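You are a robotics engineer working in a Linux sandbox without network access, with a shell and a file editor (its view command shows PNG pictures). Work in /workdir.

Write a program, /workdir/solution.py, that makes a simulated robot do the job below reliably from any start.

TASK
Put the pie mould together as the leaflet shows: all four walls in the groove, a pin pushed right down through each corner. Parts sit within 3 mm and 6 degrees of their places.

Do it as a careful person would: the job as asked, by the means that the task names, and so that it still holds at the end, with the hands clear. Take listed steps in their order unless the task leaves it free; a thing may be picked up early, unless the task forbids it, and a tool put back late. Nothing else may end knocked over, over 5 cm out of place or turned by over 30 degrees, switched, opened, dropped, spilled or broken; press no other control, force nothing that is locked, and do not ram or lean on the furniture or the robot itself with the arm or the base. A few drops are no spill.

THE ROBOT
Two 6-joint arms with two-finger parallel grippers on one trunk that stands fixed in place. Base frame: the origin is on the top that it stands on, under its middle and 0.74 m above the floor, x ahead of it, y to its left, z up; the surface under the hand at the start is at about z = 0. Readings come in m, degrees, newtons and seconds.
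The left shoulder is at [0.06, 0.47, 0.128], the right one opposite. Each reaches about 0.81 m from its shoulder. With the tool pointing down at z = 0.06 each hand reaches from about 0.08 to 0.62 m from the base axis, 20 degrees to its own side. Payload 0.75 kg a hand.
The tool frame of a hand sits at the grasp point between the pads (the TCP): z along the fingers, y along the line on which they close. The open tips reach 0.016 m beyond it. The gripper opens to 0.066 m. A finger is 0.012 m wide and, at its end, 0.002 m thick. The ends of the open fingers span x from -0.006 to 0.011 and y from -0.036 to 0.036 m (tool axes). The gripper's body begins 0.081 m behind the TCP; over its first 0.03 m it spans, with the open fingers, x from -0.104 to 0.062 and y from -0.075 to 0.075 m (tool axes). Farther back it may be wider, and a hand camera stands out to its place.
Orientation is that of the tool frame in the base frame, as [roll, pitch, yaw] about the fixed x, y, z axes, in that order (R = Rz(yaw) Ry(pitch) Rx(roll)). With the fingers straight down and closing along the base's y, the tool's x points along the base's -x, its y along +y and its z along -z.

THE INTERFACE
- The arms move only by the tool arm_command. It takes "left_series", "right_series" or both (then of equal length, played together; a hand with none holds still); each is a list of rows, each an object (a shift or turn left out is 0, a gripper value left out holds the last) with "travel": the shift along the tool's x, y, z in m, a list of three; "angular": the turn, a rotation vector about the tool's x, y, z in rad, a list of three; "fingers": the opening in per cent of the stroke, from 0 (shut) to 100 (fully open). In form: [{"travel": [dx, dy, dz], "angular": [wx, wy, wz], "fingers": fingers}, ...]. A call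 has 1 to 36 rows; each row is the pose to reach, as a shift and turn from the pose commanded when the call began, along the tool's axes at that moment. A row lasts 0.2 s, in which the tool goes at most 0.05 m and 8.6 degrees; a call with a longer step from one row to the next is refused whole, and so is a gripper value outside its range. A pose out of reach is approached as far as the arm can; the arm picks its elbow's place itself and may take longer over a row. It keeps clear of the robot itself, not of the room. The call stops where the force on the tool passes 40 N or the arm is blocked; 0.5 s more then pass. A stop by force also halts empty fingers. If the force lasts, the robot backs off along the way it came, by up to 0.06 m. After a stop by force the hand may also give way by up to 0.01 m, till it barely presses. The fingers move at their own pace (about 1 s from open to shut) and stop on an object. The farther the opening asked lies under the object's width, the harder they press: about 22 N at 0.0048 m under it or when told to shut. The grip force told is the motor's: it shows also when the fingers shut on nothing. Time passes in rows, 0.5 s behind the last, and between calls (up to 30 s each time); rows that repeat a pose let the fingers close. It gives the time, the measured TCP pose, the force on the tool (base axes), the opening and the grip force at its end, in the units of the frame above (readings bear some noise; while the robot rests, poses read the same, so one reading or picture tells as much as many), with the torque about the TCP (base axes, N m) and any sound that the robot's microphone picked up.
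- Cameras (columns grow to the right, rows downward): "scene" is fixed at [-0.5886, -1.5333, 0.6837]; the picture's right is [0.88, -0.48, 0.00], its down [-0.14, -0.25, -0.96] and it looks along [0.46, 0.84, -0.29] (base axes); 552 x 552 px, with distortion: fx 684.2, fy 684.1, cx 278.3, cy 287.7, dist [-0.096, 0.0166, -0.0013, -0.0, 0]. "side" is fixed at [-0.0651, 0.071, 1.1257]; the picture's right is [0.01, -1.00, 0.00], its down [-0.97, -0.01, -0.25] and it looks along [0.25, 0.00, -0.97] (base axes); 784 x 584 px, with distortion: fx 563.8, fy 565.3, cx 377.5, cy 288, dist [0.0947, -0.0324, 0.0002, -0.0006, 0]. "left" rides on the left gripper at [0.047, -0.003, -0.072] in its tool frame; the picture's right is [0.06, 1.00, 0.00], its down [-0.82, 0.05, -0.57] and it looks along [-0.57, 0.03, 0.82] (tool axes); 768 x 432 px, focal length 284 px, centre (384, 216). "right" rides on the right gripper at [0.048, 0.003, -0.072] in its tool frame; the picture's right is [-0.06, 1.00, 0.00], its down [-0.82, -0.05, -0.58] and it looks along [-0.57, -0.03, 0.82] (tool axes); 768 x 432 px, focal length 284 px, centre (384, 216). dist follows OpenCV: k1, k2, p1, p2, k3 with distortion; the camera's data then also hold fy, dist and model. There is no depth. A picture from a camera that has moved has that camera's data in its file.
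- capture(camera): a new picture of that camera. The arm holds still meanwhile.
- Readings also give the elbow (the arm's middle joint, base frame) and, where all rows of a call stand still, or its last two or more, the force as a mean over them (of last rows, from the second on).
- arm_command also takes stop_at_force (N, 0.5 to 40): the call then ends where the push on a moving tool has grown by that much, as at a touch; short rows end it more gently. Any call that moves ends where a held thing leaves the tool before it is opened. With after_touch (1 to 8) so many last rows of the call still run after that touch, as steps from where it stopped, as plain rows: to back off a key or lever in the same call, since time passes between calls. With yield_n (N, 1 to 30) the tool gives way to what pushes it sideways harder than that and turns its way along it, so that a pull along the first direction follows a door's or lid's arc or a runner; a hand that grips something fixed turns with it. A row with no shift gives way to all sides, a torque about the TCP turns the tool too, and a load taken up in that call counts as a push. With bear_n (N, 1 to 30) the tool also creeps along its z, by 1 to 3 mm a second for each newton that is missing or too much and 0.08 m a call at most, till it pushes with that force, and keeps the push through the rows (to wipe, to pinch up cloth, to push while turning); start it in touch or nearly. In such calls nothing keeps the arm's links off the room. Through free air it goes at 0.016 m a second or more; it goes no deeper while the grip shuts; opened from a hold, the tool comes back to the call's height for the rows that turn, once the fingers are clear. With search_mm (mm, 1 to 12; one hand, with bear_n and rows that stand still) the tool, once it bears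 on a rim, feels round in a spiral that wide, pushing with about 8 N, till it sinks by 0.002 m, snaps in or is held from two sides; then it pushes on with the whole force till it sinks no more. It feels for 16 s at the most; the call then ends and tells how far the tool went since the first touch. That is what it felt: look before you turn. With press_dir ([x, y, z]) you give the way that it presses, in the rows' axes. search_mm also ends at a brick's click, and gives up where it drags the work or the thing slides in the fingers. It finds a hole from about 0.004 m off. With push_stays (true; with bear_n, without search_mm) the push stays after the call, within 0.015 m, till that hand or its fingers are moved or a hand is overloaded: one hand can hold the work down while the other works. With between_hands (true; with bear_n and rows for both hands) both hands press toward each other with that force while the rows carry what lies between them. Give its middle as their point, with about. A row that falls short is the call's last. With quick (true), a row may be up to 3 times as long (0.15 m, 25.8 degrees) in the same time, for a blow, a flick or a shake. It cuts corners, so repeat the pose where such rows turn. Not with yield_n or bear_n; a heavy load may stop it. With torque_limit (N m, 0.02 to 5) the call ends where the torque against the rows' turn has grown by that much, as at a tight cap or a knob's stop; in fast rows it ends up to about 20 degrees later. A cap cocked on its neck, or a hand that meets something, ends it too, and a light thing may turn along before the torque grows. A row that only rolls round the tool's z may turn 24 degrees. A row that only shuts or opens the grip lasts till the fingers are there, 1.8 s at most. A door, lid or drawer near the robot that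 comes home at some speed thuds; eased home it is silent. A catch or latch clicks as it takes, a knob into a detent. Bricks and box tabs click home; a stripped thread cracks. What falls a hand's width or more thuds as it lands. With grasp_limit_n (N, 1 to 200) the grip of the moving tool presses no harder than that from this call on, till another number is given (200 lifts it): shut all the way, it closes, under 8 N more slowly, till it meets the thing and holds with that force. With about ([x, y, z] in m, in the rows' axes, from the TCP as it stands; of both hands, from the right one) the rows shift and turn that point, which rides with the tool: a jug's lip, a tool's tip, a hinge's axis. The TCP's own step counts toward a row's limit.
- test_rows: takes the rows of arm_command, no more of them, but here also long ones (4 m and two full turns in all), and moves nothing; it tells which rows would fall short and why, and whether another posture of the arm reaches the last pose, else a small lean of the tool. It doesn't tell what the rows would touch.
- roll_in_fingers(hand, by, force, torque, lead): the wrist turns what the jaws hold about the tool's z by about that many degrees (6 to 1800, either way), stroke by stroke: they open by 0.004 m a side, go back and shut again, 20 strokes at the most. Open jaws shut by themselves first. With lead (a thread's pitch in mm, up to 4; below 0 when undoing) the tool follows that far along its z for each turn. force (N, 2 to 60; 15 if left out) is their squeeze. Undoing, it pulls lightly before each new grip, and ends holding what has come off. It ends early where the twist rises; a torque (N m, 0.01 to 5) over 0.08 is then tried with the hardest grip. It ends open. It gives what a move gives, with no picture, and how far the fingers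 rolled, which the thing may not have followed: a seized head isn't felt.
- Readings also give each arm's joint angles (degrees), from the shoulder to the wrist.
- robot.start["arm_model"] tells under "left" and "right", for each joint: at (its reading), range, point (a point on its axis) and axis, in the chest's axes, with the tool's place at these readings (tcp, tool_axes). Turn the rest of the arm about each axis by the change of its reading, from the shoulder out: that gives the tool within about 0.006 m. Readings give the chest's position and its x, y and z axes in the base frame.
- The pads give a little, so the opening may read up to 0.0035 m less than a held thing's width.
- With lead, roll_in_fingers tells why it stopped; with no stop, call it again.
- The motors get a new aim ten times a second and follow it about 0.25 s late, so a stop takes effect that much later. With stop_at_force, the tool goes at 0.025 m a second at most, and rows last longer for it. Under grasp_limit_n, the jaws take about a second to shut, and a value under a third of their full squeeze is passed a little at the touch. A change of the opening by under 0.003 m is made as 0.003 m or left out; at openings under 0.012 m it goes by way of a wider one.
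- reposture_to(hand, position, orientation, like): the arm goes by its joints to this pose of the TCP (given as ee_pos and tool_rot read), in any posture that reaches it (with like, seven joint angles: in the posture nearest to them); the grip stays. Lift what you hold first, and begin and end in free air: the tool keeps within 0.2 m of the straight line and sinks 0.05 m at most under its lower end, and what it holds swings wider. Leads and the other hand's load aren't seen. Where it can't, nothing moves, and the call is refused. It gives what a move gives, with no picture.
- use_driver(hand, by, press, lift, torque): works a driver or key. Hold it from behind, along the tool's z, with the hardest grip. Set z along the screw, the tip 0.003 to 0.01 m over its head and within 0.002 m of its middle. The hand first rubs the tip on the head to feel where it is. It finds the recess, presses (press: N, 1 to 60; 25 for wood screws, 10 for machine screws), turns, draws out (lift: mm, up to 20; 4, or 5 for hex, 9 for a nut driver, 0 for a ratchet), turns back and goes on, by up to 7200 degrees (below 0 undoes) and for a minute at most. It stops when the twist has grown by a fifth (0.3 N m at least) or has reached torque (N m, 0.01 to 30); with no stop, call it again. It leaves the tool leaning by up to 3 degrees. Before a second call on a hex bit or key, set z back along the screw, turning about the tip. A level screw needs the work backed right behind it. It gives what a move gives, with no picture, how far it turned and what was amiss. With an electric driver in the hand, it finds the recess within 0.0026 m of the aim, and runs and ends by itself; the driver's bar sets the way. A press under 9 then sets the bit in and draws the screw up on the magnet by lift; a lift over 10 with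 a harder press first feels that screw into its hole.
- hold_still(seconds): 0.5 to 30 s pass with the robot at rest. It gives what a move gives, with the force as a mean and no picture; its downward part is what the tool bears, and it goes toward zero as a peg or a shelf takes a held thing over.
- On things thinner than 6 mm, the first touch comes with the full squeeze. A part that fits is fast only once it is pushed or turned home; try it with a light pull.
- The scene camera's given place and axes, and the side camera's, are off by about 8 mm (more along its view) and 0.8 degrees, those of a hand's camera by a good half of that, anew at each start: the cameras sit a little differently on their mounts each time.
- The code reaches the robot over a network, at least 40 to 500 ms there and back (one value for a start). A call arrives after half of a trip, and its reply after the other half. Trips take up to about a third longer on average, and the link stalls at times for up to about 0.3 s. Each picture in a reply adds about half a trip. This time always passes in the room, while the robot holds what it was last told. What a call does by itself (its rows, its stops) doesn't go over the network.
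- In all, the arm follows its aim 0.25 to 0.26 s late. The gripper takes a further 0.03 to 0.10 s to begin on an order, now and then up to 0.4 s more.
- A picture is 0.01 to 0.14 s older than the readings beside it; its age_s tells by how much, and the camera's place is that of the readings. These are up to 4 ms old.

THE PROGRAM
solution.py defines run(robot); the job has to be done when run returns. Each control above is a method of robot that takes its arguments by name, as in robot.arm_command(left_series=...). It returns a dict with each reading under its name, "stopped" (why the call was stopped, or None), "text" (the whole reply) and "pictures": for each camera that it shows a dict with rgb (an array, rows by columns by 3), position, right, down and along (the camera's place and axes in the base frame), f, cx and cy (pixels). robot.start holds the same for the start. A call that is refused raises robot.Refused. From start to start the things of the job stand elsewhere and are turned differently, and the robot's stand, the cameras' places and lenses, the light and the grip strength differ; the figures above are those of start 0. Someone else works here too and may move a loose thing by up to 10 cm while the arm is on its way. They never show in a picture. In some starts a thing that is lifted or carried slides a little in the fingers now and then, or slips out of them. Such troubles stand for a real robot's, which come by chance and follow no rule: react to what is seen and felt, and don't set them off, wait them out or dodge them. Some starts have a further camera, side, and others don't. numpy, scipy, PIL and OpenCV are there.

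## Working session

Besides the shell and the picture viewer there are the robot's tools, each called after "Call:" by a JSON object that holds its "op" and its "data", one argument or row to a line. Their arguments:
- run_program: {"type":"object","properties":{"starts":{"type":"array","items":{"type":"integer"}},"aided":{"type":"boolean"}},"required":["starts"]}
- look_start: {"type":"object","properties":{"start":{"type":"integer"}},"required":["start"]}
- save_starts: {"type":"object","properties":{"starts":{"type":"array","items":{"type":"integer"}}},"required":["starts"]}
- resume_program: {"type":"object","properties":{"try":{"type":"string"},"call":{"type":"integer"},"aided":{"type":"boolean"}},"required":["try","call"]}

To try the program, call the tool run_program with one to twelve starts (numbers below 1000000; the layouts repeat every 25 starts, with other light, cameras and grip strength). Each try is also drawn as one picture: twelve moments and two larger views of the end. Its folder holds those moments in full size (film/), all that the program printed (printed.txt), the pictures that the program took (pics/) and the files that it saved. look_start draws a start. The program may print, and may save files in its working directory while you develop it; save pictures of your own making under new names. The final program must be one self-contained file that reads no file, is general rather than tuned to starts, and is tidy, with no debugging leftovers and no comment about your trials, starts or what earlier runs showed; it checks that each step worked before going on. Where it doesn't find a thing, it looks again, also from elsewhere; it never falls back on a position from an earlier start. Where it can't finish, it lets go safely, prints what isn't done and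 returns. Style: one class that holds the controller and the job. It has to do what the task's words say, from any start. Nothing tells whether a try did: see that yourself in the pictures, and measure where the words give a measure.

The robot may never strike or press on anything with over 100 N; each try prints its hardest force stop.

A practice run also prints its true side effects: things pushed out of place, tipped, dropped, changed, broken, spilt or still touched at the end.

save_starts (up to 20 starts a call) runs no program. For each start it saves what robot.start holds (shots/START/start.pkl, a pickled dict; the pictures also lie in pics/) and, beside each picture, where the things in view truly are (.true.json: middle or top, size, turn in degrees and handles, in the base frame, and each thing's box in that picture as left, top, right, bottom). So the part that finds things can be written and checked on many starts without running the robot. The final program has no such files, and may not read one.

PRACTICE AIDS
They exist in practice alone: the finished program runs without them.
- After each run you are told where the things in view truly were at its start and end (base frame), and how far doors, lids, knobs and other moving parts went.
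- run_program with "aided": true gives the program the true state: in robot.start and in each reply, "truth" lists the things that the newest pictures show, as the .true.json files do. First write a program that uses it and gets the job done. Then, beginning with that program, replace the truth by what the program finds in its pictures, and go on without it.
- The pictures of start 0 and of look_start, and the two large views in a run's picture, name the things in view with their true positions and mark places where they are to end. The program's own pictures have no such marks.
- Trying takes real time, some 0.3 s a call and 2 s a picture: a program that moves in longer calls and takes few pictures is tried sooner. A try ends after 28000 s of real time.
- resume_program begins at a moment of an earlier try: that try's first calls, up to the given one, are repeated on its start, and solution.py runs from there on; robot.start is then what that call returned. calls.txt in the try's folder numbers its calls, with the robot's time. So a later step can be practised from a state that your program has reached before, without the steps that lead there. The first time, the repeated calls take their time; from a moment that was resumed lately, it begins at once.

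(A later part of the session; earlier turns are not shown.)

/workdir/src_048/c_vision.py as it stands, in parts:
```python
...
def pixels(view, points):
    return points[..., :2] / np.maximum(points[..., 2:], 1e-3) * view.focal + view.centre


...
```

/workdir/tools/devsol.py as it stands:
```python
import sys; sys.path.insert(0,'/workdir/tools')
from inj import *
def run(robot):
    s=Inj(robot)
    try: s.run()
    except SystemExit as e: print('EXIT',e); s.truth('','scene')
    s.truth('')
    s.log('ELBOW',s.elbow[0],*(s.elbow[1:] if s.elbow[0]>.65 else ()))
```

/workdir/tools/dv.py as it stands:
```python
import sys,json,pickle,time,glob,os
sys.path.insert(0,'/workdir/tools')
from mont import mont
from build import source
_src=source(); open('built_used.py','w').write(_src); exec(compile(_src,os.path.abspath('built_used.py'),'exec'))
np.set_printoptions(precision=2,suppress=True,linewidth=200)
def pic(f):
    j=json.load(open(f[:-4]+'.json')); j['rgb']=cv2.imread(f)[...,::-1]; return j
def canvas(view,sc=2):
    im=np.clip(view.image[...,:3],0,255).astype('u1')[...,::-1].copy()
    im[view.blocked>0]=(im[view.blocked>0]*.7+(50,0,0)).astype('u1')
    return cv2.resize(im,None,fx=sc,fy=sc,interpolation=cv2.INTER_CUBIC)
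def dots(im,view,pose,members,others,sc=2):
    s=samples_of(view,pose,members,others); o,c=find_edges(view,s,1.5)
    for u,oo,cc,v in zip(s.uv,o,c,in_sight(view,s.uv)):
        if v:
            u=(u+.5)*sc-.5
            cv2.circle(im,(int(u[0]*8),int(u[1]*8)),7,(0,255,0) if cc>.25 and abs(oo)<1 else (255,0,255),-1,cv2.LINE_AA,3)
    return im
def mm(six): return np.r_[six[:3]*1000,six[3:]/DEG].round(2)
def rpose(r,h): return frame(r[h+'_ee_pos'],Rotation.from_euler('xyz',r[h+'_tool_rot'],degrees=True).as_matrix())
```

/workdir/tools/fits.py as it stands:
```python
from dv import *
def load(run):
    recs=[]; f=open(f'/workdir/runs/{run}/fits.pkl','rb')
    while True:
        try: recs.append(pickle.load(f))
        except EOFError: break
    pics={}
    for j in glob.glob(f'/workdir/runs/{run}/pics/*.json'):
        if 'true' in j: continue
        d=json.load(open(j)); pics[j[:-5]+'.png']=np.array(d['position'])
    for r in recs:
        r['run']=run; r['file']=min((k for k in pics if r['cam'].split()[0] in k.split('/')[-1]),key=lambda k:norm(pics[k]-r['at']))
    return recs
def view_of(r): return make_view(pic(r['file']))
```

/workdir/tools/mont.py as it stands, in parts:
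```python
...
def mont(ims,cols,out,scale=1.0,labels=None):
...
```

Call:
{"op": "run_program", "data": {
  "starts": [135,136,137,138,139,140,141,142,143,144,145,146]
}}

```text
start 135: the program ran to its end; ended at 920 s after 493 calls; force stops 0; side effects: none; picture: runs/049_start135/film.png
truly, at the start (base frame, m): mould base middle [0.209, 0.012, 0.007], turned -86.0 degrees; short mould wall middle [0.167, -0.207, 0.052], turned -115.0 degrees; long mould wall middle [0.003, 0.22, 0.052], turned -111.0 degrees; short mould wall middle [0.221, -0.232, 0.052], turned -115.0 degrees; long mould wall middle [0.059, 0.198, 0.052], turned -111.0 degrees; corner pin middle [0.049, -0.097, 0.058], turned -84.0 degrees; corner pin middle [0.052, -0.142, 0.058], turned -84.0 degrees; corner pin middle [0.056, -0.187, 0.058], turned -84.0 degrees; corner pin middle [0.062, -0.235, 0.058], turned -84.0 degrees; leaflet middle [0.443, -0.001, 0.133], turned -107.0 degrees; narrow rack middle [0.194, -0.219, 0.015], turned -115.0 degrees; wide rack middle [0.031, 0.209, 0.015], turned -111.0 degrees; pin block middle [0.056, -0.166, 0.018], turned -84.0 degrees
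truly, at the end (base frame, m): mould base middle [0.167, -0.034, 0.007], turned -76.0 degrees; short mould wall middle [0.146, 0.056, 0.044], turned -166.0 degrees; long mould wall middle [0.131, -0.042, 0.044], turned -76.0 degrees; short mould wall middle [0.189, -0.123, 0.044], turned -167.0 degrees; long mould wall middle [0.203, -0.026, 0.044], turned -76.0 degrees; corner pin middle [0.153, -0.131, 0.058], turned -76.0 degrees; corner pin middle [0.182, 0.064, 0.058], turned -78.0 degrees; corner pin middle [0.225, -0.114, 0.058], turned -76.0 degrees; corner pin middle [0.109, 0.047, 0.058], turned -75.0 degrees; narrow rack middle [0.192, -0.219, 0.015], turned -115.0 degrees
Setback: short wall 2 has slipped out of the fingers.
Setback: long wall 2 has slipped out of the fingers.
Setback: pin 2 is not home in its corner.
The mould is together.

start 136: the program ran to its end; ended at 876 s after 505 calls; force stops 0; side effects: none; picture: runs/049_start136/film.png
truly, at the start (base frame, m): mould base middle [0.154, 0.055, 0.007], turned -74.0 degrees; short mould wall middle [0.246, -0.178, 0.052], turned -100.0 degrees; long mould wall middle [0.201, 0.399, 0.052], turned -114.0 degrees; short mould wall middle [0.305, -0.188, 0.052], turned -100.0 degrees; long mould wall middle [0.256, 0.374, 0.052], turned -114.0 degrees; corner pin middle [0.091, -0.152, 0.058], turned -113.0 degrees; corner pin middle [0.071, -0.192, 0.058], turned -113.0 degrees; corner pin middle [0.053, -0.234, 0.058], turned -113.0 degrees; corner pin middle [0.034, -0.278, 0.058], turned -113.0 degrees; narrow rack middle [0.275, -0.183, 0.015], turned -100.0 degrees; leaflet middle [0.459, 0.169, 0.133], turned -92.0 degrees; wide rack middle [0.228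, 0.386, 0.015], turned -114.0 degrees; pin block middle [0.063, -0.215, 0.018], turned -113.0 degrees
truly, at the end (base frame, m): mould base middle [0.149, -0.029, 0.007], turned -66.0 degrees; short mould wall middle [0.11, 0.055, 0.044], turned -155.0 degrees; long mould wall middle [0.115, -0.044, 0.044], turned -65.0 degrees; short mould wall middle [0.187, -0.112, 0.044], turned -156.0 degrees; long mould wall middle [0.182, -0.014, 0.044], turned -65.0 degrees; corner pin middle [0.152, -0.127, 0.058], turned -65.0 degrees; corner pin middle [0.143, 0.071, 0.058], turned -65.0 degrees; corner pin middle [0.22, -0.096, 0.058], turned -65.0 degrees; corner pin middle [0.077, 0.039, 0.058], turned -65.0 degrees; wide rack middle [0.228, 0.386, 0.015], turned -114.0 degrees; leaflet middle [0.459, 0.169, 0.133], turned -92.0 degrees; narrow rack middle [0.273, -0.183, 0.015], turned -100.0 degrees; pin block middle [0.064, -0.216, 0.018], turned -114.0 degrees
Setback: the base is not where it was.
Setback: the base is not where it was.
Setback: the base is not where it was.
Setback: the base is not where it was.
Setback: the base is not where it was.
The mould is together.

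start 137: the program ran to its end; ended at 924 s after 433 calls; force stops 0; side effects: none; picture: runs/049_start137/film.png
truly, at the start (base frame, m): mould base middle [0.24, 0.035, 0.007], turned 118.0 degrees; short mould wall middle [0.139, 0.231, 0.052], turned 92.0 degrees; long mould wall middle [0.064, -0.212, 0.052], turned 93.0 degrees; short mould wall middle [0.079, 0.229, 0.052], turned 92.0 degrees; long mould wall middle [0.004, -0.215, 0.052], turned 93.0 degrees; corner pin middle [0.254, 0.253, 0.058], turned 95.0 degrees; corner pin middle [0.253, 0.298, 0.058], turned 95.0 degrees; corner pin middle [0.249, 0.343, 0.058], turned 95.0 degrees; corner pin middle [0.245, 0.391, 0.058], turned 95.0 degrees; pin block middle [0.249, 0.322, 0.018], turned 95.0 degrees; narrow rack middle [0.109, 0.23, 0.015], turned 92.0 degrees; wide rack middle [0.034, -0.214, 0.015], turned 93.0 degrees
truly, at the end (base frame, m): mould base middle [0.173, 0.053, 0.007], turned 89.0 degrees; short mould wall middle [0.171, -0.039, 0.044], turned 179.0 degrees; long mould wall middle [0.21, 0.052, 0.044], turned 88.0 degrees; short mould wall middle [0.175, 0.145, 0.044], turned 179.0 degrees; long mould wall middle [0.136, 0.054, 0.044], turned 89.0 degrees; corner pin middle [0.138, 0.145, 0.058], turned 89.0 degrees; corner pin middle [0.208, -0.04, 0.058], turned 89.0 degrees; corner pin middle [0.212, 0.144, 0.058], turned 89.0 degrees; corner pin middle [0.135, -0.038, 0.058], turned 89.0 degrees; pin block middle [0.249, 0.322, 0.018], turned 95.0 degrees; narrow rack middle [0.108, 0.23, 0.015], turned 92.0 degrees
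The mould is together.

start 138: the program ran to its end; ended at 1102 s after 531 calls; force stops 0; side effects: none; picture: runs/049_start138/film.png
truly, at the start (base frame, m): mould base middle [0.189, 0.079, 0.007], turned -85.0 degrees; short mould wall middle [0.177, -0.143, 0.052], turned -90.0 degrees; long mould wall middle [0.224, 0.4, 0.052], turned -116.0 degrees; short mould wall middle [0.237, -0.143, 0.052], turned -90.0 degrees; long mould wall middle [0.278, 0.374, 0.052], turned -116.0 degrees; corner pin middle [0.037, -0.113, 0.058], turned -79.0 degrees; corner pin middle [0.042, -0.158, 0.058], turned -79.0 degrees; corner pin middle [0.051, -0.202, 0.058], turned -79.0 degrees; corner pin middle [0.059, -0.249, 0.058], turned -79.0 degrees; wide rack middle [0.251, 0.387, 0.015], turned -116.0 degrees; leaflet middle [0.391, 0.011, 0.133], turned -89.0 degrees; narrow rack middle [0.207, -0.143, 0.015], turned -90.0 degrees
truly, at the end (base frame, m): mould base middle [0.137, 0.017, 0.007], turned -76.0 degrees; short mould wall middle [0.116, 0.107, 0.044], turned -166.0 degrees; long mould wall middle [0.102, 0.008, 0.044], turned 104.0 degrees; short mould wall middle [0.16, -0.072, 0.044], turned -166.0 degrees; long mould wall middle [0.173, 0.027, 0.044], turned 104.0 degrees; corner pin middle [0.124, -0.081, 0.058], turned -77.0 degrees; corner pin middle [0.152, 0.116, 0.058], turned -76.0 degrees; corner pin middle [0.195, -0.062, 0.058], turned -77.0 degrees; corner pin middle [0.081, 0.097, 0.058], turned -77.0 degrees; wide rack middle [0.247, 0.389, 0.015], turned -116.0 degrees; narrow rack middle [0.204, -0.143, 0.015], turned -90.0 degrees
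Setback: short wall 1 does not go down into the groove.
Setback: pin 1 has missed the lower knuckle.
The mould is together.

start 139: the program ran to its end; ended at 1002 s after 486 calls; force stops 0; side effects: none; picture: runs/049_start139/film.png
truly, at the start (base frame, m): mould base middle [0.151, 0.016, 0.007], turned 104.0 degrees; short mould wall middle [-0.004, 0.257, 0.052], turned 91.0 degrees; long mould wall middle [0.111, -0.226, 0.052], turned 91.0 degrees; short mould wall middle [-0.064, 0.255, 0.052], turned 91.0 degrees; long mould wall middle [0.051, -0.227, 0.052], turned 91.0 degrees; corner pin middle [0.115, 0.182, 0.058], turned 77.0 degrees; corner pin middle [0.128, 0.225, 0.058], turned 77.0 degrees; corner pin middle [0.138, 0.269, 0.058], turned 77.0 degrees; corner pin middle [0.149, 0.315, 0.058], turned 77.0 degrees; pin block middle [0.132, 0.248, 0.018], turned 77.0 degrees; wide rack middle [0.081, -0.226, 0.015], turned 91.0 degrees; narrow rack middle [-0.034, 0.256, 0.015], turned 91.0 degrees
truly, at the end (base frame, m): mould base middle [0.129, 0.017, 0.007], turned 125.0 degrees; short mould wall middle [0.182, -0.058, 0.044], turned 35.0 degrees; long mould wall middle [0.159, 0.038, 0.044], turned 125.0 degrees; short mould wall middle [0.076, 0.093, 0.044], turned 35.0 degrees; long mould wall middle [0.098, -0.004, 0.044], turned 125.0 degrees; corner pin middle [0.045, 0.071, 0.058], turned 126.0 degrees; corner pin middle [0.213, -0.037, 0.058], turned 125.0 degrees; corner pin middle [0.106, 0.113, 0.058], turned 126.0 degrees; corner pin middle [0.152, -0.079, 0.058], turned 125.0 degrees; pin block middle [0.13, 0.25, 0.018], turned 78.0 degrees; wide rack middle [0.083, -0.226, 0.015],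 turned 91.0 degrees
The mould is together.

start 140: the program ran to its end; ended at 795 s after 424 calls; force stops 0; side effects: none; picture: runs/049_start140/film.png
truly, at the start (base frame, m): mould base middle [0.151, 0.003, 0.007], turned -100.0 degrees; short mould wall middle [0.153, -0.262, 0.052], turned -60.0 degrees; long mould wall middle [0.085, 0.24, 0.052], turned -65.0 degrees; short mould wall middle [0.204, -0.232, 0.052], turned -60.0 degrees; long mould wall middle [0.139, 0.265, 0.052], turned -65.0 degrees; corner pin middle [0.005, -0.178, 0.058], turned -78.0 degrees; corner pin middle [0.012, -0.223, 0.058], turned -78.0 degrees; corner pin middle [0.021, -0.267, 0.058], turned -78.0 degrees; corner pin middle [0.031, -0.314, 0.058], turned -78.0 degrees; leaflet middle [0.368, -0.029, 0.133], turned -89.0 degrees; wide rack middle [0.112, 0.253, 0.015], turned -65.0 degrees; narrow rack middle [0.179, -0.247, 0.015], turned -60.0 degrees; pin block middle [0.018, -0.246, 0.018], turned -78.0 degrees
truly, at the end (base frame, m): mould base middle [0.143, -0.057, 0.007], turned -100.0 degrees; short mould wall middle [0.159, 0.033, 0.044], turned 171.0 degrees; long mould wall middle [0.107, -0.052, 0.044], turned -100.0 degrees; short mould wall middle [0.127, -0.148, 0.044], turned 171.0 degrees; long mould wall middle [0.179, -0.063, 0.044], turned -100.0 degrees; corner pin middle [0.091, -0.142, 0.058], turned -100.0 degrees; corner pin middle [0.195, 0.028, 0.058], turned -99.0 degrees; corner pin middle [0.164, -0.153, 0.058], turned -99.0 degrees; corner pin middle [0.122, 0.038, 0.058], turned -100.0 degrees; narrow rack middle [0.179, -0.247, 0.015], turned -60.0 degrees; wide rack middle [0.114, 0.254,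 0.015], turned -65.0 degrees; pin block middle [0.023, -0.248, 0.018], turned -78.0 degrees
The mould is together.

start 141: the program ran to its end; ended at 732 s after 383 calls; force stops 0; side effects: none; picture: runs/049_start141/film.png
truly, at the start (base frame, m): mould base middle [0.153, 0.056, 0.007], turned 74.0 degrees; short mould wall middle [0.003, 0.259, 0.052], turned 61.0 degrees; long mould wall middle [0.131, -0.243, 0.052], turned 66.0 degrees; short mould wall middle [-0.05, 0.288, 0.052], turned 61.0 degrees; long mould wall middle [0.077, -0.219, 0.052], turned 66.0 degrees; corner pin middle [0.188, 0.287, 0.058], turned 70.0 degrees; corner pin middle [0.206, 0.328, 0.058], turned 70.0 degrees; corner pin middle [0.222, 0.37, 0.058], turned 70.0 degrees; corner pin middle [0.238, 0.415, 0.058], turned 70.0 degrees; pin block middle [0.213, 0.351, 0.018], turned 70.0 degrees; wide rack middle [0.104, -0.231, 0.015], turned 66.0 degrees
truly, at the end (base frame, m): mould base middle [0.152, 0.055, 0.007], turned 74.0 degrees; short mould wall middle [0.128, -0.033, 0.044], turned 164.0 degrees; long mould wall middle [0.188, 0.045, 0.044], turned 74.0 degrees; short mould wall middle [0.178, 0.144, 0.044], turned 164.0 degrees; long mould wall middle [0.117, 0.066, 0.044], turned 74.0 degrees; corner pin middle [0.142, 0.153, 0.058], turned 75.0 degrees; corner pin middle [0.163, -0.044, 0.058], turned 74.0 degrees; corner pin middle [0.213, 0.134, 0.058], turned 74.0 degrees; corner pin middle [0.092, -0.023, 0.058], turned -106.0 degrees; pin block middle [0.211, 0.353, 0.018], turned 70.0 degrees; wide rack middle [0.104, -0.231, 0.015], turned 66.0 degrees
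The mould is together.

start 142: the program ran to its end; ended at 891 s after 434 calls; force stops 0; side effects: none; picture: runs/049_start142/film.png
truly, at the start (base frame, m): mould base middle [0.075, 0.132, 0.007], turned 12.0 degrees; short mould wall middle [0.085, 0.306, 0.052], turned 122.0 degrees; long mould wall middle [0.259, -0.109, 0.052], turned 107.0 degrees; short mould wall middle [0.034, 0.275, 0.052], turned 122.0 degrees; long mould wall middle [0.202, -0.127, 0.052], turned 107.0 degrees; corner pin middle [0.235, 0.258, 0.058], turned 75.0 degrees; corner pin middle [0.249, 0.3, 0.058], turned 75.0 degrees; corner pin middle [0.261, 0.344, 0.058], turned 75.0 degrees; corner pin middle [0.273, 0.39, 0.058], turned 75.0 degrees; pin block middle [0.254, 0.324, 0.018], turned 75.0 degrees; narrow rack middle [0.06, 0.291, 0.015], turned 122.0 degrees; wide rack middle [0.23, -0.118, 0.015], turned 107.0 degrees
truly, at the end (base frame, m): mould base middle [0.101, 0.096, 0.007], turned -72.0 degrees; short mould wall middle [0.074, 0.184, 0.044], turned 17.0 degrees; long mould wall middle [0.065, 0.086, 0.044], turned 108.0 degrees; short mould wall middle [0.129, 0.009, 0.044], turned 17.0 degrees; long mould wall middle [0.137, 0.107, 0.044], turned 108.0 degrees; corner pin middle [0.164, 0.019, 0.058], turned 107.0 degrees; corner pin middle [0.038, 0.174, 0.058], turned 107.0 degrees; corner pin middle [0.093, -0.002, 0.058], turned 107.0 degrees; corner pin middle [0.109, 0.194, 0.058], turned 108.0 degrees; pin block middle [0.258, 0.323, 0.018], turned 75.0 degrees; narrow rack middle [0.058, 0.289, 0.015], turned 121.0 degrees
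The mould is together.

start 143: the program ran to its end; ended at 798 s after 418 calls; force stops 0; side effects: none; picture: runs/049_start143/film.png
truly, at the start (base frame, m): mould base middle [0.114, 0.137, 0.007], turned -11.0 degrees; short mould wall middle [0.093, 0.29, 0.052], turned 95.0 degrees; long mould wall middle [0.115, -0.26, 0.052], turned 63.0 degrees; short mould wall middle [0.033, 0.285, 0.052], turned 95.0 degrees; long mould wall middle [0.061, -0.232, 0.052], turned 63.0 degrees; corner pin middle [0.187, 0.284, 0.058], turned 58.0 degrees; corner pin middle [0.213, 0.321, 0.058], turned 58.0 degrees; corner pin middle [0.236, 0.36, 0.058], turned 58.0 degrees; corner pin middle [0.261, 0.401, 0.058], turned 58.0 degrees; pin block middle [0.224, 0.342, 0.018], turned 58.0 degrees; narrow rack middle [0.063, 0.287, 0.015], turned 95.0 degrees; wide rack middle [0.088, -0.246, 0.015], turned 63.0 degrees
truly, at the end (base frame, m): mould base middle [0.116, 0.107, 0.007], turned -58.0 degrees; short mould wall middle [0.165, 0.029, 0.044], turned 32.0 degrees; long mould wall middle [0.148, 0.126, 0.044], turned 122.0 degrees; short mould wall middle [0.067, 0.185, 0.044], turned 32.0 degrees; long mould wall middle [0.084, 0.087, 0.044], turned 122.0 degrees; corner pin middle [0.035, 0.164, 0.058], turned 123.0 degrees; corner pin middle [0.197, 0.047, 0.058], turned 124.0 degrees; corner pin middle [0.099, 0.203, 0.058], turned -58.0 degrees; corner pin middle [0.134, 0.009, 0.058], turned -58.0 degrees; pin block middle [0.22, 0.345, 0.018], turned 56.0 degrees; narrow rack middle [0.064, 0.288, 0.015], turned 95.0 degrees; wide rack middle [0.091, -0.248, 0.015], turned 63.0 degrees
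Setback: the base is not where it was.
The mould is together.

start 144: the program ran to its end; ended at 1229 s after 711 calls; force stops 0; side effects: none; picture: runs/049_start144/film.png
truly, at the start (base frame, m): mould base middle [0.171, 0.08, 0.007], turned 63.0 degrees; short mould wall middle [0.045, 0.304, 0.052], turned 105.0 degrees; long mould wall middle [0.195, -0.233, 0.052], turned 62.0 degrees; short mould wall middle [-0.013, 0.288, 0.052], turned 105.0 degrees; long mould wall middle [0.142, -0.205, 0.052], turned 62.0 degrees; corner pin middle [0.202, 0.25, 0.058], turned 66.0 degrees; corner pin middle [0.223, 0.29, 0.058], turned 66.0 degrees; corner pin middle [0.242, 0.331, 0.058], turned 66.0 degrees; corner pin middle [0.262, 0.375, 0.058], turned 66.0 degrees; pin block middle [0.232, 0.313, 0.018], turned 66.0 degrees; wide rack middle [0.168, -0.219, 0.015], turned 62.0 degrees
truly, at the end (base frame, m): mould base middle [0.172, 0.083, 0.007], turned 63.0 degrees; short mould wall middle [0.131, 0.001, 0.044], turned 153.0 degrees; long mould wall middle [0.206, 0.067, 0.044], turned 63.0 degrees; short mould wall middle [0.215, 0.165, 0.044], turned 153.0 degrees; long mould wall middle [0.139, 0.099, 0.044], turned 63.0 degrees; corner pin middle [0.181, 0.18, 0.058], turned 65.0 degrees; corner pin middle [0.164, -0.015, 0.058], turned 62.0 degrees; corner pin middle [0.248, 0.148, 0.058], turned 63.0 degrees; corner pin middle [0.097, 0.017, 0.058], turned 60.0 degrees; pin block middle [0.234, 0.319, 0.018], turned 67.0 degrees; wide rack middle [0.168, -0.219, 0.015], turned 62.0 degrees; narrow rack middle [0.017, 0.297, 0.015], turned 105.0 degrees
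Setback: the mouth of the corner is not to be seen.
Setback: the mouth of the corner is not to be seen.
Setback: the mouth of the corner is not to be seen.
Setback: pin 4 does not go back into the pin block.
Setback: the mouth of the corner is not to be seen.
Setback: the mouth of the corner is not to be seen.
Setback: pin 4 does not go back into the pin block.
Setback: the mouth of the corner is not to be seen.
Setback: the mouth of the corner is not to be seen.
Setback: pin 4 does not go back into the pin block.
Setback: the mouth of the corner is not to be seen.
Setback: the mouth of the corner is not to be seen.
Setback: the mouth of the corner is not to be seen.
Setback: the mouth of the corner is not to be seen.
Setback: the mouth of the corner is not to be seen.
The mould is together.

start 145: the program ran to its end; ended at 1037 s after 478 calls; force stops 0; side effects: none; picture: runs/049_start145/film.png
truly, at the start (base frame, m): mould base middle [0.268, 0.069, 0.007], turned -106.0 degrees; short mould wall middle [0.227, -0.17, 0.052], turned -76.0 degrees; long mould wall middle [0.034, 0.254, 0.052], turned -101.0 degrees; short mould wall middle [0.285, -0.156, 0.052], turned -76.0 degrees; long mould wall middle [0.093, 0.242, 0.052], turned -101.0 degrees; corner pin middle [0.07, -0.138, 0.058], turned -77.0 degrees; corner pin middle [0.077, -0.182, 0.058], turned -77.0 degrees; corner pin middle [0.088, -0.226, 0.058], turned -77.0 degrees; corner pin middle [0.099, -0.272, 0.058], turned -77.0 degrees; narrow rack middle [0.256, -0.163, 0.015], turned -76.0 degrees; leaflet middle [0.489, 0.149, 0.133], turned -92.0 degrees; pin block middle [0.084, -0.205, 0.018], turned -77.0 degrees; wide rack middle [0.064, 0.248, 0.015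], turned -101.0 degrees
truly, at the end (base frame, m): mould base middle [0.146, -0.011, 0.007], turned -76.0 degrees; short mould wall middle [0.124, 0.078, 0.044], turned -166.0 degrees; long mould wall middle [0.111, -0.02, 0.044], turned -76.0 degrees; short mould wall middle [0.169, -0.1, 0.044], turned -165.0 degrees; long mould wall middle [0.182, -0.002, 0.044], turned -76.0 degrees; corner pin middle [0.133, -0.108, 0.058], turned -76.0 degrees; corner pin middle [0.16, 0.088, 0.058], turned -76.0 degrees; corner pin middle [0.204, -0.09, 0.058], turned -76.0 degrees; corner pin middle [0.088, 0.069, 0.058], turned -76.0 degrees; wide rack middle [0.066, 0.247, 0.015], turned -101.0 degrees; narrow rack middle [0.256, -0.163, 0.015], turned -77.0 degrees; leaflet middle [0.489, 0.149, 0.133], turned -92.0 degrees; pin block middle [0.086, -0.207, 0.018], turned -77.0 degrees
Setback: the base has been moved.
Setback: pin 1 does not go down.
The mould is together.

start 146: the program ran to its end; ended at 1230 s after 526 calls; force stops 0; side effects: pm pin on the floor; picture: runs/049_start146/film.png
truly, at the start (base frame, m): mould base middle [0.206, 0.099, 0.007], turned -3.0 degrees; short mould wall middle [0.059, 0.254, 0.052], turned 89.0 degrees; long mould wall middle [0.212, -0.24, 0.052], turned 92.0 degrees; short mould wall middle [-0.001, 0.256, 0.052], turned 89.0 degrees; long mould wall middle [0.152, -0.242, 0.052], turned 92.0 degrees; corner pin middle [0.317, 0.209, 0.058], turned 117.0 degrees; corner pin middle [0.299, 0.251, 0.058], turned 117.0 degrees; corner pin middle [0.278, 0.291, 0.058], turned 117.0 degrees; corner pin middle [0.256, 0.333, 0.058], turned 117.0 degrees; pin block middle [0.286, 0.271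, 0.018], turned 117.0 degrees; wide rack middle [0.182, -0.241, 0.015], turned 92.0 degrees; narrow rack middle [0.029, 0.255, 0.015], turned 89.0 degrees
truly, at the end (base frame, m): mould base middle [0.18, 0.068, 0.007], turned 37.0 degrees; short mould wall middle [0.107, 0.013, 0.044], turned 127.0 degrees; long mould wall middle [0.202, 0.038, 0.044], turned 37.0 degrees; short mould wall middle [0.255, 0.123, 0.044], turned 127.0 degrees; long mould wall middle [0.157, 0.099, 0.044], turned 37.0 degrees; corner pin middle [0.283, 0.456, -0.733], turned -170.0 degrees; corner pin middle [0.3, 0.251, 0.058], turned 118.0 degrees; corner pin middle [0.279, 0.291, 0.058], turned 118.0 degrees; corner pin middle [0.256, 0.333, 0.058], turned 118.0 degrees; pin block middle [0.287, 0.271, 0.018], turned 118.0 degrees; wide rack middle [0.179, -0.242, 0.015], turned 92.0 degrees; narrow rack middle [0.03, 0.255, 0.015], turned 89.0 degrees
Setback: the base is not where it was.
Setback: the mouth of the corner is not to be seen.
Setback: the mouth of the corner is not to be seen.
Setback: pin 1 does not go back into the pin block.
Setback: the point of pin 1 is not to be seen.
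Setback: the point of pin 1 is not to be seen.
Setback: the pin block is not where it was.
Setback: the point of pin 1 is not to be seen.
Setback: the point of pin 1 is not to be seen.
Setback: the pin block is not where it was.
Setback: the point of pin 1 is not to be seen.
Setback: the point of pin 1 is not to be seen.
Setback: the pin block is not where it was.
Setback: pin 1 has slipped out of the fingers.
Setback: pin 1 is not to be seen in the pin block.
Setback: pin 1 is not to be seen in the base.
Not put in: pin, pin, pin, pin.
```

```bash
cd /workdir && cp tools/devsol.py solution.py && echo '{}' > tools/inject.json
```

```text
(no output)
```

Call:
{"op": "run_program", "data": {
  "starts": [144,146,136],
  "aided": true
}}

```text
start 144: the program ran to its end; ended at 1047 s after 561 calls; force stops 0; side effects: none; picture: runs/050_start144/film.png
truly, at the start (base frame, m): mould base middle [0.171, 0.08, 0.007], turned 63.0 degrees; short mould wall middle [0.045, 0.304, 0.052], turned 105.0 degrees; long mould wall middle [0.195, -0.233, 0.052], turned 62.0 degrees; short mould wall middle [-0.013, 0.288, 0.052], turned 105.0 degrees; long mould wall middle [0.142, -0.205, 0.052], turned 62.0 degrees; corner pin middle [0.202, 0.25, 0.058], turned 66.0 degrees; corner pin middle [0.223, 0.29, 0.058], turned 66.0 degrees; corner pin middle [0.242, 0.331, 0.058], turned 66.0 degrees; corner pin middle [0.262, 0.375, 0.058], turned 66.0 degrees; pin block middle [0.232, 0.313, 0.018], turned 66.0 degrees; wide rack middle [0.168, -0.219, 0.015], turned 62.0 degrees
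truly, at the end (base frame, m): mould base middle [0.17, 0.076, 0.007], turned 63.0 degrees; short mould wall middle [0.129, -0.007, 0.044], turned 153.0 degrees; long mould wall middle [0.203, 0.059, 0.044], turned 63.0 degrees; short mould wall middle [0.212, 0.157, 0.044], turned 153.0 degrees; long mould wall middle [0.137, 0.092, 0.044], turned 63.0 degrees; corner pin middle [0.178, 0.173, 0.058], turned 62.0 degrees; corner pin middle [0.162, -0.023, 0.058], turned 64.0 degrees; corner pin middle [0.244, 0.141, 0.058], turned 63.0 degrees; corner pin middle [0.095, 0.009, 0.058], turned 61.0 degrees; pin block middle [0.231, 0.314, 0.018], turned 66.0 degrees; wide rack middle [0.169, -0.219, 0.015], turned 62.0 degrees; narrow rack middle [0.018, 0.297, 0.015], turned 105.0 degrees
Setback: the mouth of the corner is not to be seen.
Setback: the mouth of the corner is not to be seen.
Setback: the mouth of the corner is not to be seen.
The mould is together.

start 146: the program ran to its end; ended at 1382 s after 695 calls; force stops 0; side effects: none; picture: runs/050_start146/film.png
truly, at the start (base frame, m): mould base middle [0.206, 0.099, 0.007], turned -3.0 degrees; short mould wall middle [0.059, 0.254, 0.052], turned 89.0 degrees; long mould wall middle [0.212, -0.24, 0.052], turned 92.0 degrees; short mould wall middle [-0.001, 0.256, 0.052], turned 89.0 degrees; long mould wall middle [0.152, -0.242, 0.052], turned 92.0 degrees; corner pin middle [0.317, 0.209, 0.058], turned 117.0 degrees; corner pin middle [0.299, 0.251, 0.058], turned 117.0 degrees; corner pin middle [0.278, 0.291, 0.058], turned 117.0 degrees; corner pin middle [0.256, 0.333, 0.058], turned 117.0 degrees; pin block middle [0.286, 0.271, 0.018], turned 117.0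 degrees; wide rack middle [0.182, -0.241, 0.015], turned 92.0 degrees; narrow rack middle [0.029, 0.255, 0.015], turned 89.0 degrees
truly, at the end (base frame, m): mould base middle [0.195, 0.081, 0.007], turned 46.0 degrees; short mould wall middle [0.131, 0.014, 0.044], turned 136.0 degrees; long mould wall middle [0.221, 0.054, 0.044], turned 46.0 degrees; short mould wall middle [0.259, 0.146, 0.044], turned 136.0 degrees; long mould wall middle [0.168, 0.106, 0.044], turned 46.0 degrees; corner pin middle [0.334, 0.193, 0.033], turned -42.0 degrees; corner pin middle [0.251, 0.481, 0.004], turned 101.0 degrees; corner pin middle [0.274, 0.3, 0.058], turned 125.0 degrees; corner pin middle [0.253, 0.339, 0.058], turned 117.0 degrees; pin block middle [0.283, 0.277, 0.018], turned 117.0 degrees; wide rack middle [0.18, -0.242, 0.015], turned 92.0 degrees; narrow rack middle [0.03, 0.255, 0.015], turned 89.0 degrees
Setback: the mouth of the corner is not to be seen.
Setback: the mouth of the corner is not to be seen.
Setback: the mouth of the corner is not to be seen.
Setback: the mouth of the corner is not to be seen.
Setback: pin 1 does not go back into the pin block.
Setback: the point of pin 1 is not to be seen.
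Setback: pin 1 has slipped out of the fingers.
Setback: pin 1 is not to be seen in the pin block.
Setback: pin 1 is not to be seen in the base.
Setback: pin 1 is not to be seen in the pin block.
Setback: the mouth of the corner is not to be seen.
Setback: the mouth of the corner is not to be seen.
Setback: the mouth of the corner is not to be seen.
Setback: the mouth of the corner is not to be seen.
Setback: pin 2 does not go back into the pin block.
Setback: the point of pin 2 is not to be seen.
Setback: pin 2 does not go back into the pin block.
Not put in: pin, pin, pin, pin.

start 136: the program ran to its end; ended at 1121 s after 676 calls; force stops 0; side effects: none; picture: runs/050_start136/film.png
truly, at the start (base frame, m): mould base middle [0.154, 0.055, 0.007], turned -74.0 degrees; short mould wall middle [0.246, -0.178, 0.052], turned -100.0 degrees; long mould wall middle [0.201, 0.399, 0.052], turned -114.0 degrees; short mould wall middle [0.305, -0.188, 0.052], turned -100.0 degrees; long mould wall middle [0.256, 0.374, 0.052], turned -114.0 degrees; corner pin middle [0.091, -0.152, 0.058], turned -113.0 degrees; corner pin middle [0.071, -0.192, 0.058], turned -113.0 degrees; corner pin middle [0.053, -0.234, 0.058], turned -113.0 degrees; corner pin middle [0.034, -0.278, 0.058], turned -113.0 degrees; narrow rack middle [0.275, -0.183, 0.015], turned -100.0 degrees; leaflet middle [0.459, 0.169, 0.133], turned -92.0 degrees; wide rack middle [0.228, 0.386, 0.015], turned -114.0 degrees; pin block middle [0.063, -0.215, 0.018], turned -113.0 degrees
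truly, at the end (base frame, m): mould base middle [0.147, -0.028, 0.007], turned -65.0 degrees; short mould wall middle [0.107, 0.055, 0.044], turned -154.0 degrees; long mould wall middle [0.113, -0.044, 0.044], turned -65.0 degrees; short mould wall middle [0.186, -0.111, 0.044], turned -154.0 degrees; long mould wall middle [0.18, -0.012, 0.044], turned -65.0 degrees; corner pin middle [0.153, -0.127, 0.058], turned -64.0 degrees; corner pin middle [0.14, 0.071, 0.058], turned -65.0 degrees; corner pin middle [0.219, -0.094, 0.058], turned -65.0 degrees; corner pin middle [0.074, 0.039, 0.058], turned -62.0 degrees; wide rack middle [0.228, 0.387, 0.015], turned -114.0 degrees; leaflet middle [0.459, 0.169, 0.133], turned -92.0 degrees; narrow rack middle [0.275, -0.183, 0.015], turned -100.0 degrees; pin block middle [0.063, -0.214, 0.018], turned -112.0 degrees
Setback: short wall 1 does not go down into the groove.
Setback: the base is not where it was.
Setback: the base is not where it was.
Setback: the base is not where it was.
Setback: the base is not where it was.
Setback: the base is not where it was.
Setback: the base is not where it was.
Setback: the base is not where it was.
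Setback: the base is not where it was.
Setback: the base is not where it was.
Setback: the base is not where it was.
Setback: the base is not where it was.
Setback: the base is not where it was.
Setback: the base is not where it was.
Setback: the base is not where it was.
Setback: the base is not where it was.
The pins are in, but not checked.
```

```bash
cd /workdir; for r in 144 146; do grep -n "mouth m\|SETBACK\|^>> put_back\|^>> fetch.*pin" runs/050_start$r/log.txt | cut -c1-110 | head -42; done
```

```text
446:>> fetch left pin 1 #254
480:  o70 l mouth m 0.42 n 46 |x| 0.5 d [-1.2  0.7 -0.  -0.  -0.   0. ] BAD
481:!! SETBACK the mouth of the corner is not to be seen #272
512:  o74 l mouth m 0.45 n 46 |x| 0.6 d [-1.   1.2 -0.  -0.  -0.   0. ] 
514:  o75 l mouth m 0.37 n 42 |x| 0.8 d [-2.   0.9  0.  -0.   0.   0. ] BAD
515:!! SETBACK the mouth of the corner is not to be seen #287
532:>> fetch left pin 1 #293
533:>> put_back left #293
611:  o91 l mouth m 0.45 n 46 |x| 0.6 d [-1.5  0.5 -0.  -0.  -0.   0. ] 
613:  o92 l mouth m 0.49 n 40 |x| 0.6 d [-1.4  0.5  0.  -0.   0.   0. ] 
620:  o93 l mouth m 0.54 n 41 |x| 1.0 d [-1.   2.6 -0.   0.   0.   0. ] 
643:  o99 l mouth m 0.21 n 27 |x| 0.1 d [-0.5  0.   0.   0.  -0.   0. ] BAD
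736:>> fetch left pin 2 #413
770:  o119 l mouth m 0.47 n 46 |x| 0.4 d [-0.8 -0.4 -0.   0.  -0.  -0. ] 
772:  o120 l mouth m 0.43 n 46 |x| 0.5 d [-1.3  0.3  0.  -0.  -0.  -0. ] 
782:  o121 l mouth m 0.60 n 41 |x| 0.1 d [ 0.1  0.3 -0.1 -0.  -0.   0. ] 
805:  o127 l mouth m 0.26 n 25 |x| 0.7 d [ 1.8  1.9 -0.  -0.   0.   0. ] BAD
806:>> fetch left pin 3 #454
835:  o134 l mouth m 0.40 n 46 |x| 0.5 d [-1.2  0.6  0.  -0.  -0.  -0. ] BAD
836:!! SETBACK the mouth of the corner is not to be seen #472
847:  o137 l mouth m 0.42 n 46 |x| 0.5 d [-1.2  0.5 -0.  -0.  -0.  -0. ] 
849:  o138 l mouth m 0.49 n 40 |x| 0.7 d [-1.8 -0.   0.  -0.  -0.  -0. ] 
858:  o139 l mouth m 0.51 n 42 |x| 0.5 d [-1.3  0.6 -0.1 -0.   0.  -0. ] 
873:  o145 l mouth m 0.41 n 23 |x| 0.3 d [ 0.1 -1.1  0.   0.  -0.  -0. ] BAD
874:>> fetch left pin 4 #500
908:  o152 l mouth m 0.47 n 46 |x| 0.1 d [-0.1  0.2 -0.1 -0.  -0.  -0. ] 
910:  o153 l mouth m 0.49 n 41 |x| 0.2 d [-0.5  0.  -0.   0.  -0.   0. ] 
916:  o154 l mouth m 0.54 n 40 |x| 0.2 d [ 0.6  0.  -0.1 -0.  -0.  -0. ] 
931:  o160 l mouth m 0.24 n 27 |x| 0.1 d [ 0.4  0.2  0.  -0.   0.  -0. ] BAD
942:  o164 l mouth m 0.27 n 24 |x| 0.3 d [-1.  -0.6  0.   0.  -0.  -0. ] BAD
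953:  o168 l mouth m 0.29 n 25 |x| 0.2 d [ 0.   0.8  0.  -0.   0.  -0. ] BAD
964:  o172 l mouth m 0.23 n 25 |x| 0.3 d [ 1.   0.3 -0.  -0.   0.   0. ] BAD
455:>> fetch left pin 1 #255
488:  o74 l mouth m 0.37 n 46 |x| 0.4 d [-0.9  0.1 -0.  -0.  -0.   0. ] BAD
489:!! SETBACK the mouth of the corner is not to be seen #273
519:  o78 l mouth m 0.40 n 46 |x| 0.7 d [-1.7  0.4  0.  -0.  -0.   0. ] BAD
520:!! SETBACK the mouth of the corner is not to be seen #285
536:>> fetch left pin 1 #290
537:>> put_back left #290
595:  o90 l mouth m 0.38 n 46 |x| 0.7 d [-1.7  0.1  0.  -0.  -0.1  0. ] BAD
596:!! SETBACK the mouth of the corner is not to be seen #325
628:  o94 l mouth m 0.39 n 46 |x| 0.4 d [-0.2  1.  -0.1 -0.   0.   0. ] BAD
629:!! SETBACK the mouth of the corner is not to be seen #338
645:>> fetch left pin 1 #343
646:>> put_back left #343
737:!! SETBACK pin 1 does not go back into the pin block #407
771:!! SETBACK the point of pin 1 is not to be seen #422
789:!! SETBACK pin 1 has slipped out of the fingers #429
792:>> fetch left pin 1 #431
801:!! SETBACK pin 1 is not to be seen in the pin block #436
805:>> fetch left pin 1 #439
816:!! SETBACK pin 1 is not to be seen in the base #444
820:>> fetch left pin 1 #447
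829:!! SETBACK pin 1 is not to be seen in the pin block #452
846:>> fetch left pin 2 #458
882:  o130 l mouth m 0.37 n 46 |x| 0.4 d [-1.   0.4  0.  -0.  -0.   0. ] BAD
883:!! SETBACK the mouth of the corner is not to be seen #477
915:  o134 l mouth m 0.36 n 46 |x| 0.4 d [-0.9  0.2 -0.  -0.  -0.   0. ] BAD
916:!! SETBACK the mouth of the corner is not to be seen #490
932:>> fetch left pin 2 #495
933:>> put_back left #495
994:  o146 l mouth m 0.37 n 46 |x| 0.4 d [-0.5 -0.9 -0.   0.  -0.  -0. ] BAD
995:!! SETBACK the mouth of the corner is not to be seen #534
1026:  o150 l mouth m 0.38 n 46 |x| 0.2 d [-0.5 -0.1 -0.  -0.  -0.   0. ] BAD
1027:!! SETBACK the mouth of the corner is not to be seen #546
1043:>> fetch left pin 2 #551
1044:>> put_back left #551
1131:!! SETBACK pin 2 does not go back into the pin block #609
1167:!! SETBACK the point of pin 2 is not to be seen #626
1169:>> put_back left #627
1259:!! SETBACK pin 2 does not go back into the pin block #686
```

```bash
cd /workdir/tools && cat > t_m1.py <<'E'
from fits import *
ims=[];lab=[]
for run,ns in (('050_start144',(70,75,134,137)),('050_start146',(74,78,130,146))):
    for r in load(run):
        if r['name']=='mouth' and r['n'] in ns:
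            v=view_of(r); u=((pixels(v,r['result'][:3,3])+.5)*6).astype(int)
            raw=canvas(v,6); im=dots(raw.copy(),v,r['result'],r['members'],r['others'],6)
            ims.append(np.vstack([x[u[1]-80:u[1]+80,u[0]-80:u[0]+80] for x in (raw,im)])); lab.append(str(r['n']))
mont(ims,8,'/workdir/view/a.png',1,lab)
E
python t_m1.py
```

```text
(no output)
```

View /workdir/view/a.png

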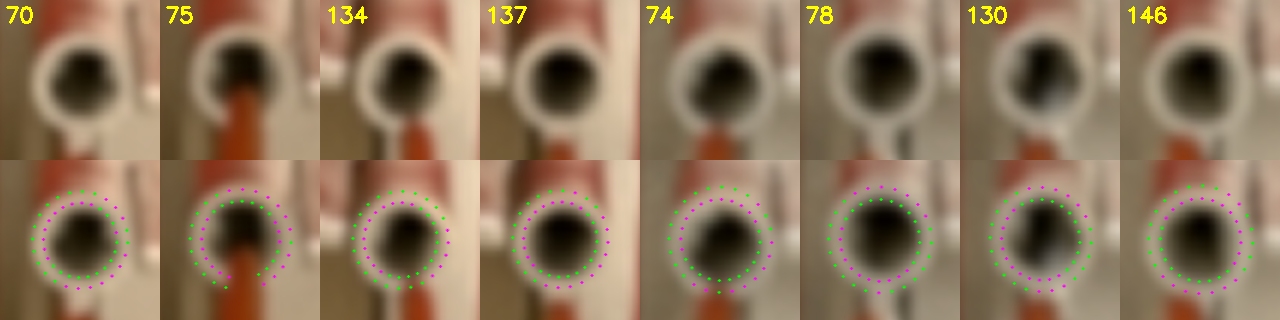

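```bash
cd /workdir && sed -n 646,737p runs/050_start146/log.txt | grep -v "^    f l 3 " | cut -c1-120 | head -64; grep -B4 "SETBACK the base" runs/050_start136/log.txt | cut -c1-130 | head -12
```

```text
>> put_back left #343
    f r 34 err [-1.8  1.4 -2.4  1.9 -0.2  0.2] [-2.1  0.4 -1.3] 0.066 z 0.297 e 101 
    f l 18 err [-0.7 -0.7 -1.6  0.9 -0.   0.1] [ 0.4 -0.1  1. ] 0.0027 z 0.230 e 97 
  search l pin block None
  o96 l pin block m 0.72 n 71 |x| 0.9 d [-0.  -0.3  1.3 -0.  -0.   0.1] 
  o96 l pin 1 m 0.56 n 84 |x| 1.1 d [ 1.5  0.1 -4.4  0.1 -2.2  0.1] 
    f l 7 err [-0.1 -0.4 -0.2  0.2 -0.1  0.1] [ 1.6 -0.8  0.6] 0.0027 z 0.191 e 106 
  o97 l pin block m 0.70 n 70 |x| 0.5 d [ 0.8 -0.4  0.6 -0.  -0.1 -0. ] 
  o97 l pin 1 m 0.59 n 85 |x| 0.7 d [-0.5 -0.  -1.2 -0.  -0.6 -0.1] 
    f l 6 err [ 1.6  0.5  0.8 -0.1 -0.1  0.2] [ 0.8 -1.   1.1] 0.0027 z 0.161 e 111 
  o98 l pin block m 0.70 n 72 |x| 0.3 d [ 0.5  0.2  0.2  0.  -0.1 -0. ] 
  o98 l pin 1 m 0.58 n 85 |x| 0.5 d [-0.3  0.  -0.8  0.  -0.4 -0.1] 
   trim [ 0.1  0.5 -1.2  0.3  0.5 -0.1]
    f l 8 err [-4.2 -0.5 -0.5  0.1  0.8  0. ] [ 0.1 -0.1  1.4] 0.0027 z 0.145 e 114 
    f l 8 err [ 2.6 -5.7 13.1 -1.5 -0.8  0.5] [-1.3  0.5 18.9] 0.003 z 0.144 e 115 
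  o99 l pin block m 0.71 n 70 |x| 0.3 d [ 0.2  0.2 -0.1 -0.  -0.1 -0. ] 
  o99 l pin 1 m 0.59 n 71 |x| 2.7 d [-0.7  3.6 -0.7  2.2  0.1  0.2] 
    f l 10 err [-1.   0.9 -0.6  0.1  0.4  0.4] [-0.3 -0.2 -2.7] 0.0027 z 0.203 e 106 
    f l 5 err [-2.2 -0.7  0.4 -0.2  0.2 -0.1] [-0.5 -0.7 -0.9] 0.0027 z 0.238 e 100 
  search l pin block merit 0.91 m 0.55 n 95 at [292. 274.] 116
  o100 l pin block m 0.68 n 67 |x| 0.8 d [-0.9  0.   0.8 -0.   0.1 -0. ] 
  o100 l pin 1 m 0.21 n 89 |x| 0.6 d [-0.4  0.  -0.4 -0.1 -0.1  0.1] BAD
    f l 8 err [-0.4  0.4  0.5  0.   0.   0.3] [-0.1 -0.9  1.5] 0.0027 z 0.194 e 108 
  o101 l pin block m 0.69 n 70 |x| 0.6 d [ 0.6  0.   0.7 -0.  -0.1  0. ] 
  o101 l pin 1 m 0.19 n 86 |x| 0.5 d [ 2.   0.  -0.1 -0.  -1.3 -0. ] BAD
    f l 7 err [ 1.3 -1.  -0.1 -0.4 -0.1  0.1] [ 0.3 -0.5  1.7] 0.0027 z 0.162 e 113 
  o102 l pin block m 0.68 n 72 |x| 0.3 d [ 0.3 -0.1  0.   0.  -0.1 -0.1] 
  o102 l pin 1 m 0.20 n 87 |x| 0.4 d [ 0.  -0.  -0.3 -0.1 -0.2 -0. ] BAD
   trim [-0.  -0.5 -0.2 -0.2  0.1 -0.1]
    f l 8 err [-2.5  1.2  0.1  0.1  0.4  0. ] [0.2 0.2 0.9] 0.0027 z 0.146 e 115 
    f l 8 err [ 3.2 -7.1 11.6 -1.5 -1.2 -0.2] [-1.9 -1.1 15.7] 0.003 z 0.142 e 116 
  o103 l pin block m 0.66 n 70 |x| 0.3 d [ 0.5 -0.2 -0.1 -0.  -0.1  0.1] 
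  o103 l pin 1 m 0.65 n 67 |x| 1.9 d [ 1.2 -2.9 -1.  -1.7 -0.8 -0.2] 
    f l 10 err [-1.1  1.9 -1.7  0.4  0.4  0.3] [-0.5  0.6 -1.5] 0.003 z 0.201 e 107 
    f l 5 err [-1.3  0.8 -0.4  0.1  0.1 -0.3] [-0.1 -0.2 -0.9] 0.0027 z 0.239 e 100 
  search l pin block merit 0.89 m 0.54 n 94 at [293. 274.] 116
  o104 l pin block m 0.66 n 67 |x| 0.9 d [-1.2 -0.2  0.8 -0.   0.2  0. ] 
  MISHAP pin 1
  o104 l pin 1 m 0.60 n 94 |x| 2.1 d [ 8.1 -1.4  0.3 -0.8 -5.5 -0.4] 
    f l 8 err [-0.1  0.4  0.3  0.1  0.2 -0. ] [ 1.6 -1.8  0.8] 0.0027 z 0.194 e 112 
  o105 l pin block m 0.65 n 63 |x| 0.5 d [ 1.  -0.1  0.6 -0.  -0.1  0. ] 
  o105 l pin 1 m 0.58 n 89 |x| 0.8 d [ 0.  -0.1 -0.  -0.1 -0.  -0.3] 
    f l 7 err [-0.6  0.  -0.   0.   0.1 -0.2] [-0.2 -1.   1.2] 0.0027 z 0.162 e 117 
  o106 l pin block m 0.69 n 68 |x| 0.3 d [ 0.6  0.2  0.  -0.  -0.   0.1] 
  o106 l pin 1 m 0.61 n 89 |x| 0.6 d [ 0.  -0.1 -0.1 -0.  -0.  -0.2] 
   trim [ 0.2  0.4 -0.7  0.2  0.   0.2]
    f l 8 err [-1.  -0.4 -1.1  0.1  0.  -0.2] [-0.5  0.1  1.6] 0.0027 z 0.144 e 120 
    f l 8 err [ 5.8 -7.2 12.7 -1.7 -1.4  0.2] [ 0.7 -0.7 17.2] 0.003 z 0.143 e 120 
  o107 l pin block m 0.67 n 61 |x| 0.2 d [ 0.1 -0.3 -0.  -0.  -0.  -0. ] 
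  o107 l pin 1 m 0.67 n 76 |x| 1.5 d [-0.3  1.9 -1.1  1.2 -0.1  0. ] 
    f l 10 err [ 0.7  1.5 -1.8  0.2  0.   0.2] [-0.3 -0.5 -2.6] 0.003 z 0.201 e 112 
    f l 5 err [-1.  -0.6 -1.5  0.2 -0.1 -0.2] [ 0.9  0.6 -1.4] 0.003 z 0.237 e 105 
  search l pin block None
  o108 l pin block m 0.66 n 55 |x| 0.6 d [-1.3 -0.1  0.4 -0.   0.2 -0.1] 
  MISHAP pin 1
  o108 l pin 1 m 0.57 n 94 |x| 2.2 d [ 3.8 -1.6  0.2 -0.9 -2.5 -0.2] 
    f l 8 err [-1.  -1.6  1.4 -0.3 -0.  -0.2] [ 1.5 -1.6  1.2] 0.003 z 0.195 e 115 
  o109 l pin block m 0.67 n 57 |x| 0.3 d [ 0.7  0.1  0.3 -0.  -0.1  0.1] 
  o109 l pin 1 m 0.58 n 95 |x| 0.9 d [ 0.2 -0.1 -0.1 -0.1 -0.2 -0.2] 
    f l 7 err [ 0.5  0.3 -0.6  0.1 -0.2 -0.2] [ 0.7 -0.1  0.8] 0.003 z 0.161 e 120 
  o110 l pin block m 0.69 n 62 |x| 0.2 d [ 0.   0.   0.2  0.  -0.   0.1] 
  o110 l pin 1 m 0.59 n 97 |x| 0.5 d [ 0.  -0.  -0.1 -0.  -0.1 -0.2] 
   trim [ 1.2  0.7 -1.2  0.  -0.   0.1]
    f l 8 err [-1.   0.4  0.6  0.1 -0.  -0.3] [ 0.1 -0.9  0.7] 0.0027 z 0.146 e 122 
>> review pin 3 #457
    f r 13 err [ 3.6 -1.8 -4.  -0.6 -0.7  0. ] [-1.1 -4.3 -0.8] 0.0251 z 0.153 e 66 
  search r base None
  o142 r base m 0.55 n 7 |x| 0.6 d [-1.5  1.2  0.3  0.1  0.2  0.1] BAD
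!! SETBACK the base is not where it was #459
--
>> review pin 3 #472
    f r 13 err [ 1.4 -0.8 -4.7 -0.8 -0.5  0.2] [ 0.1 -4.5 -0.7] 0.0251 z 0.152 e 66 
  search r base None
  o151 r base m 0.62 n 6 |x| 0.7 d [-1.7  1.5  0.3  0.2  0.2  0.1] BAD
!! SETBACK the base is not where it was #474
--
```

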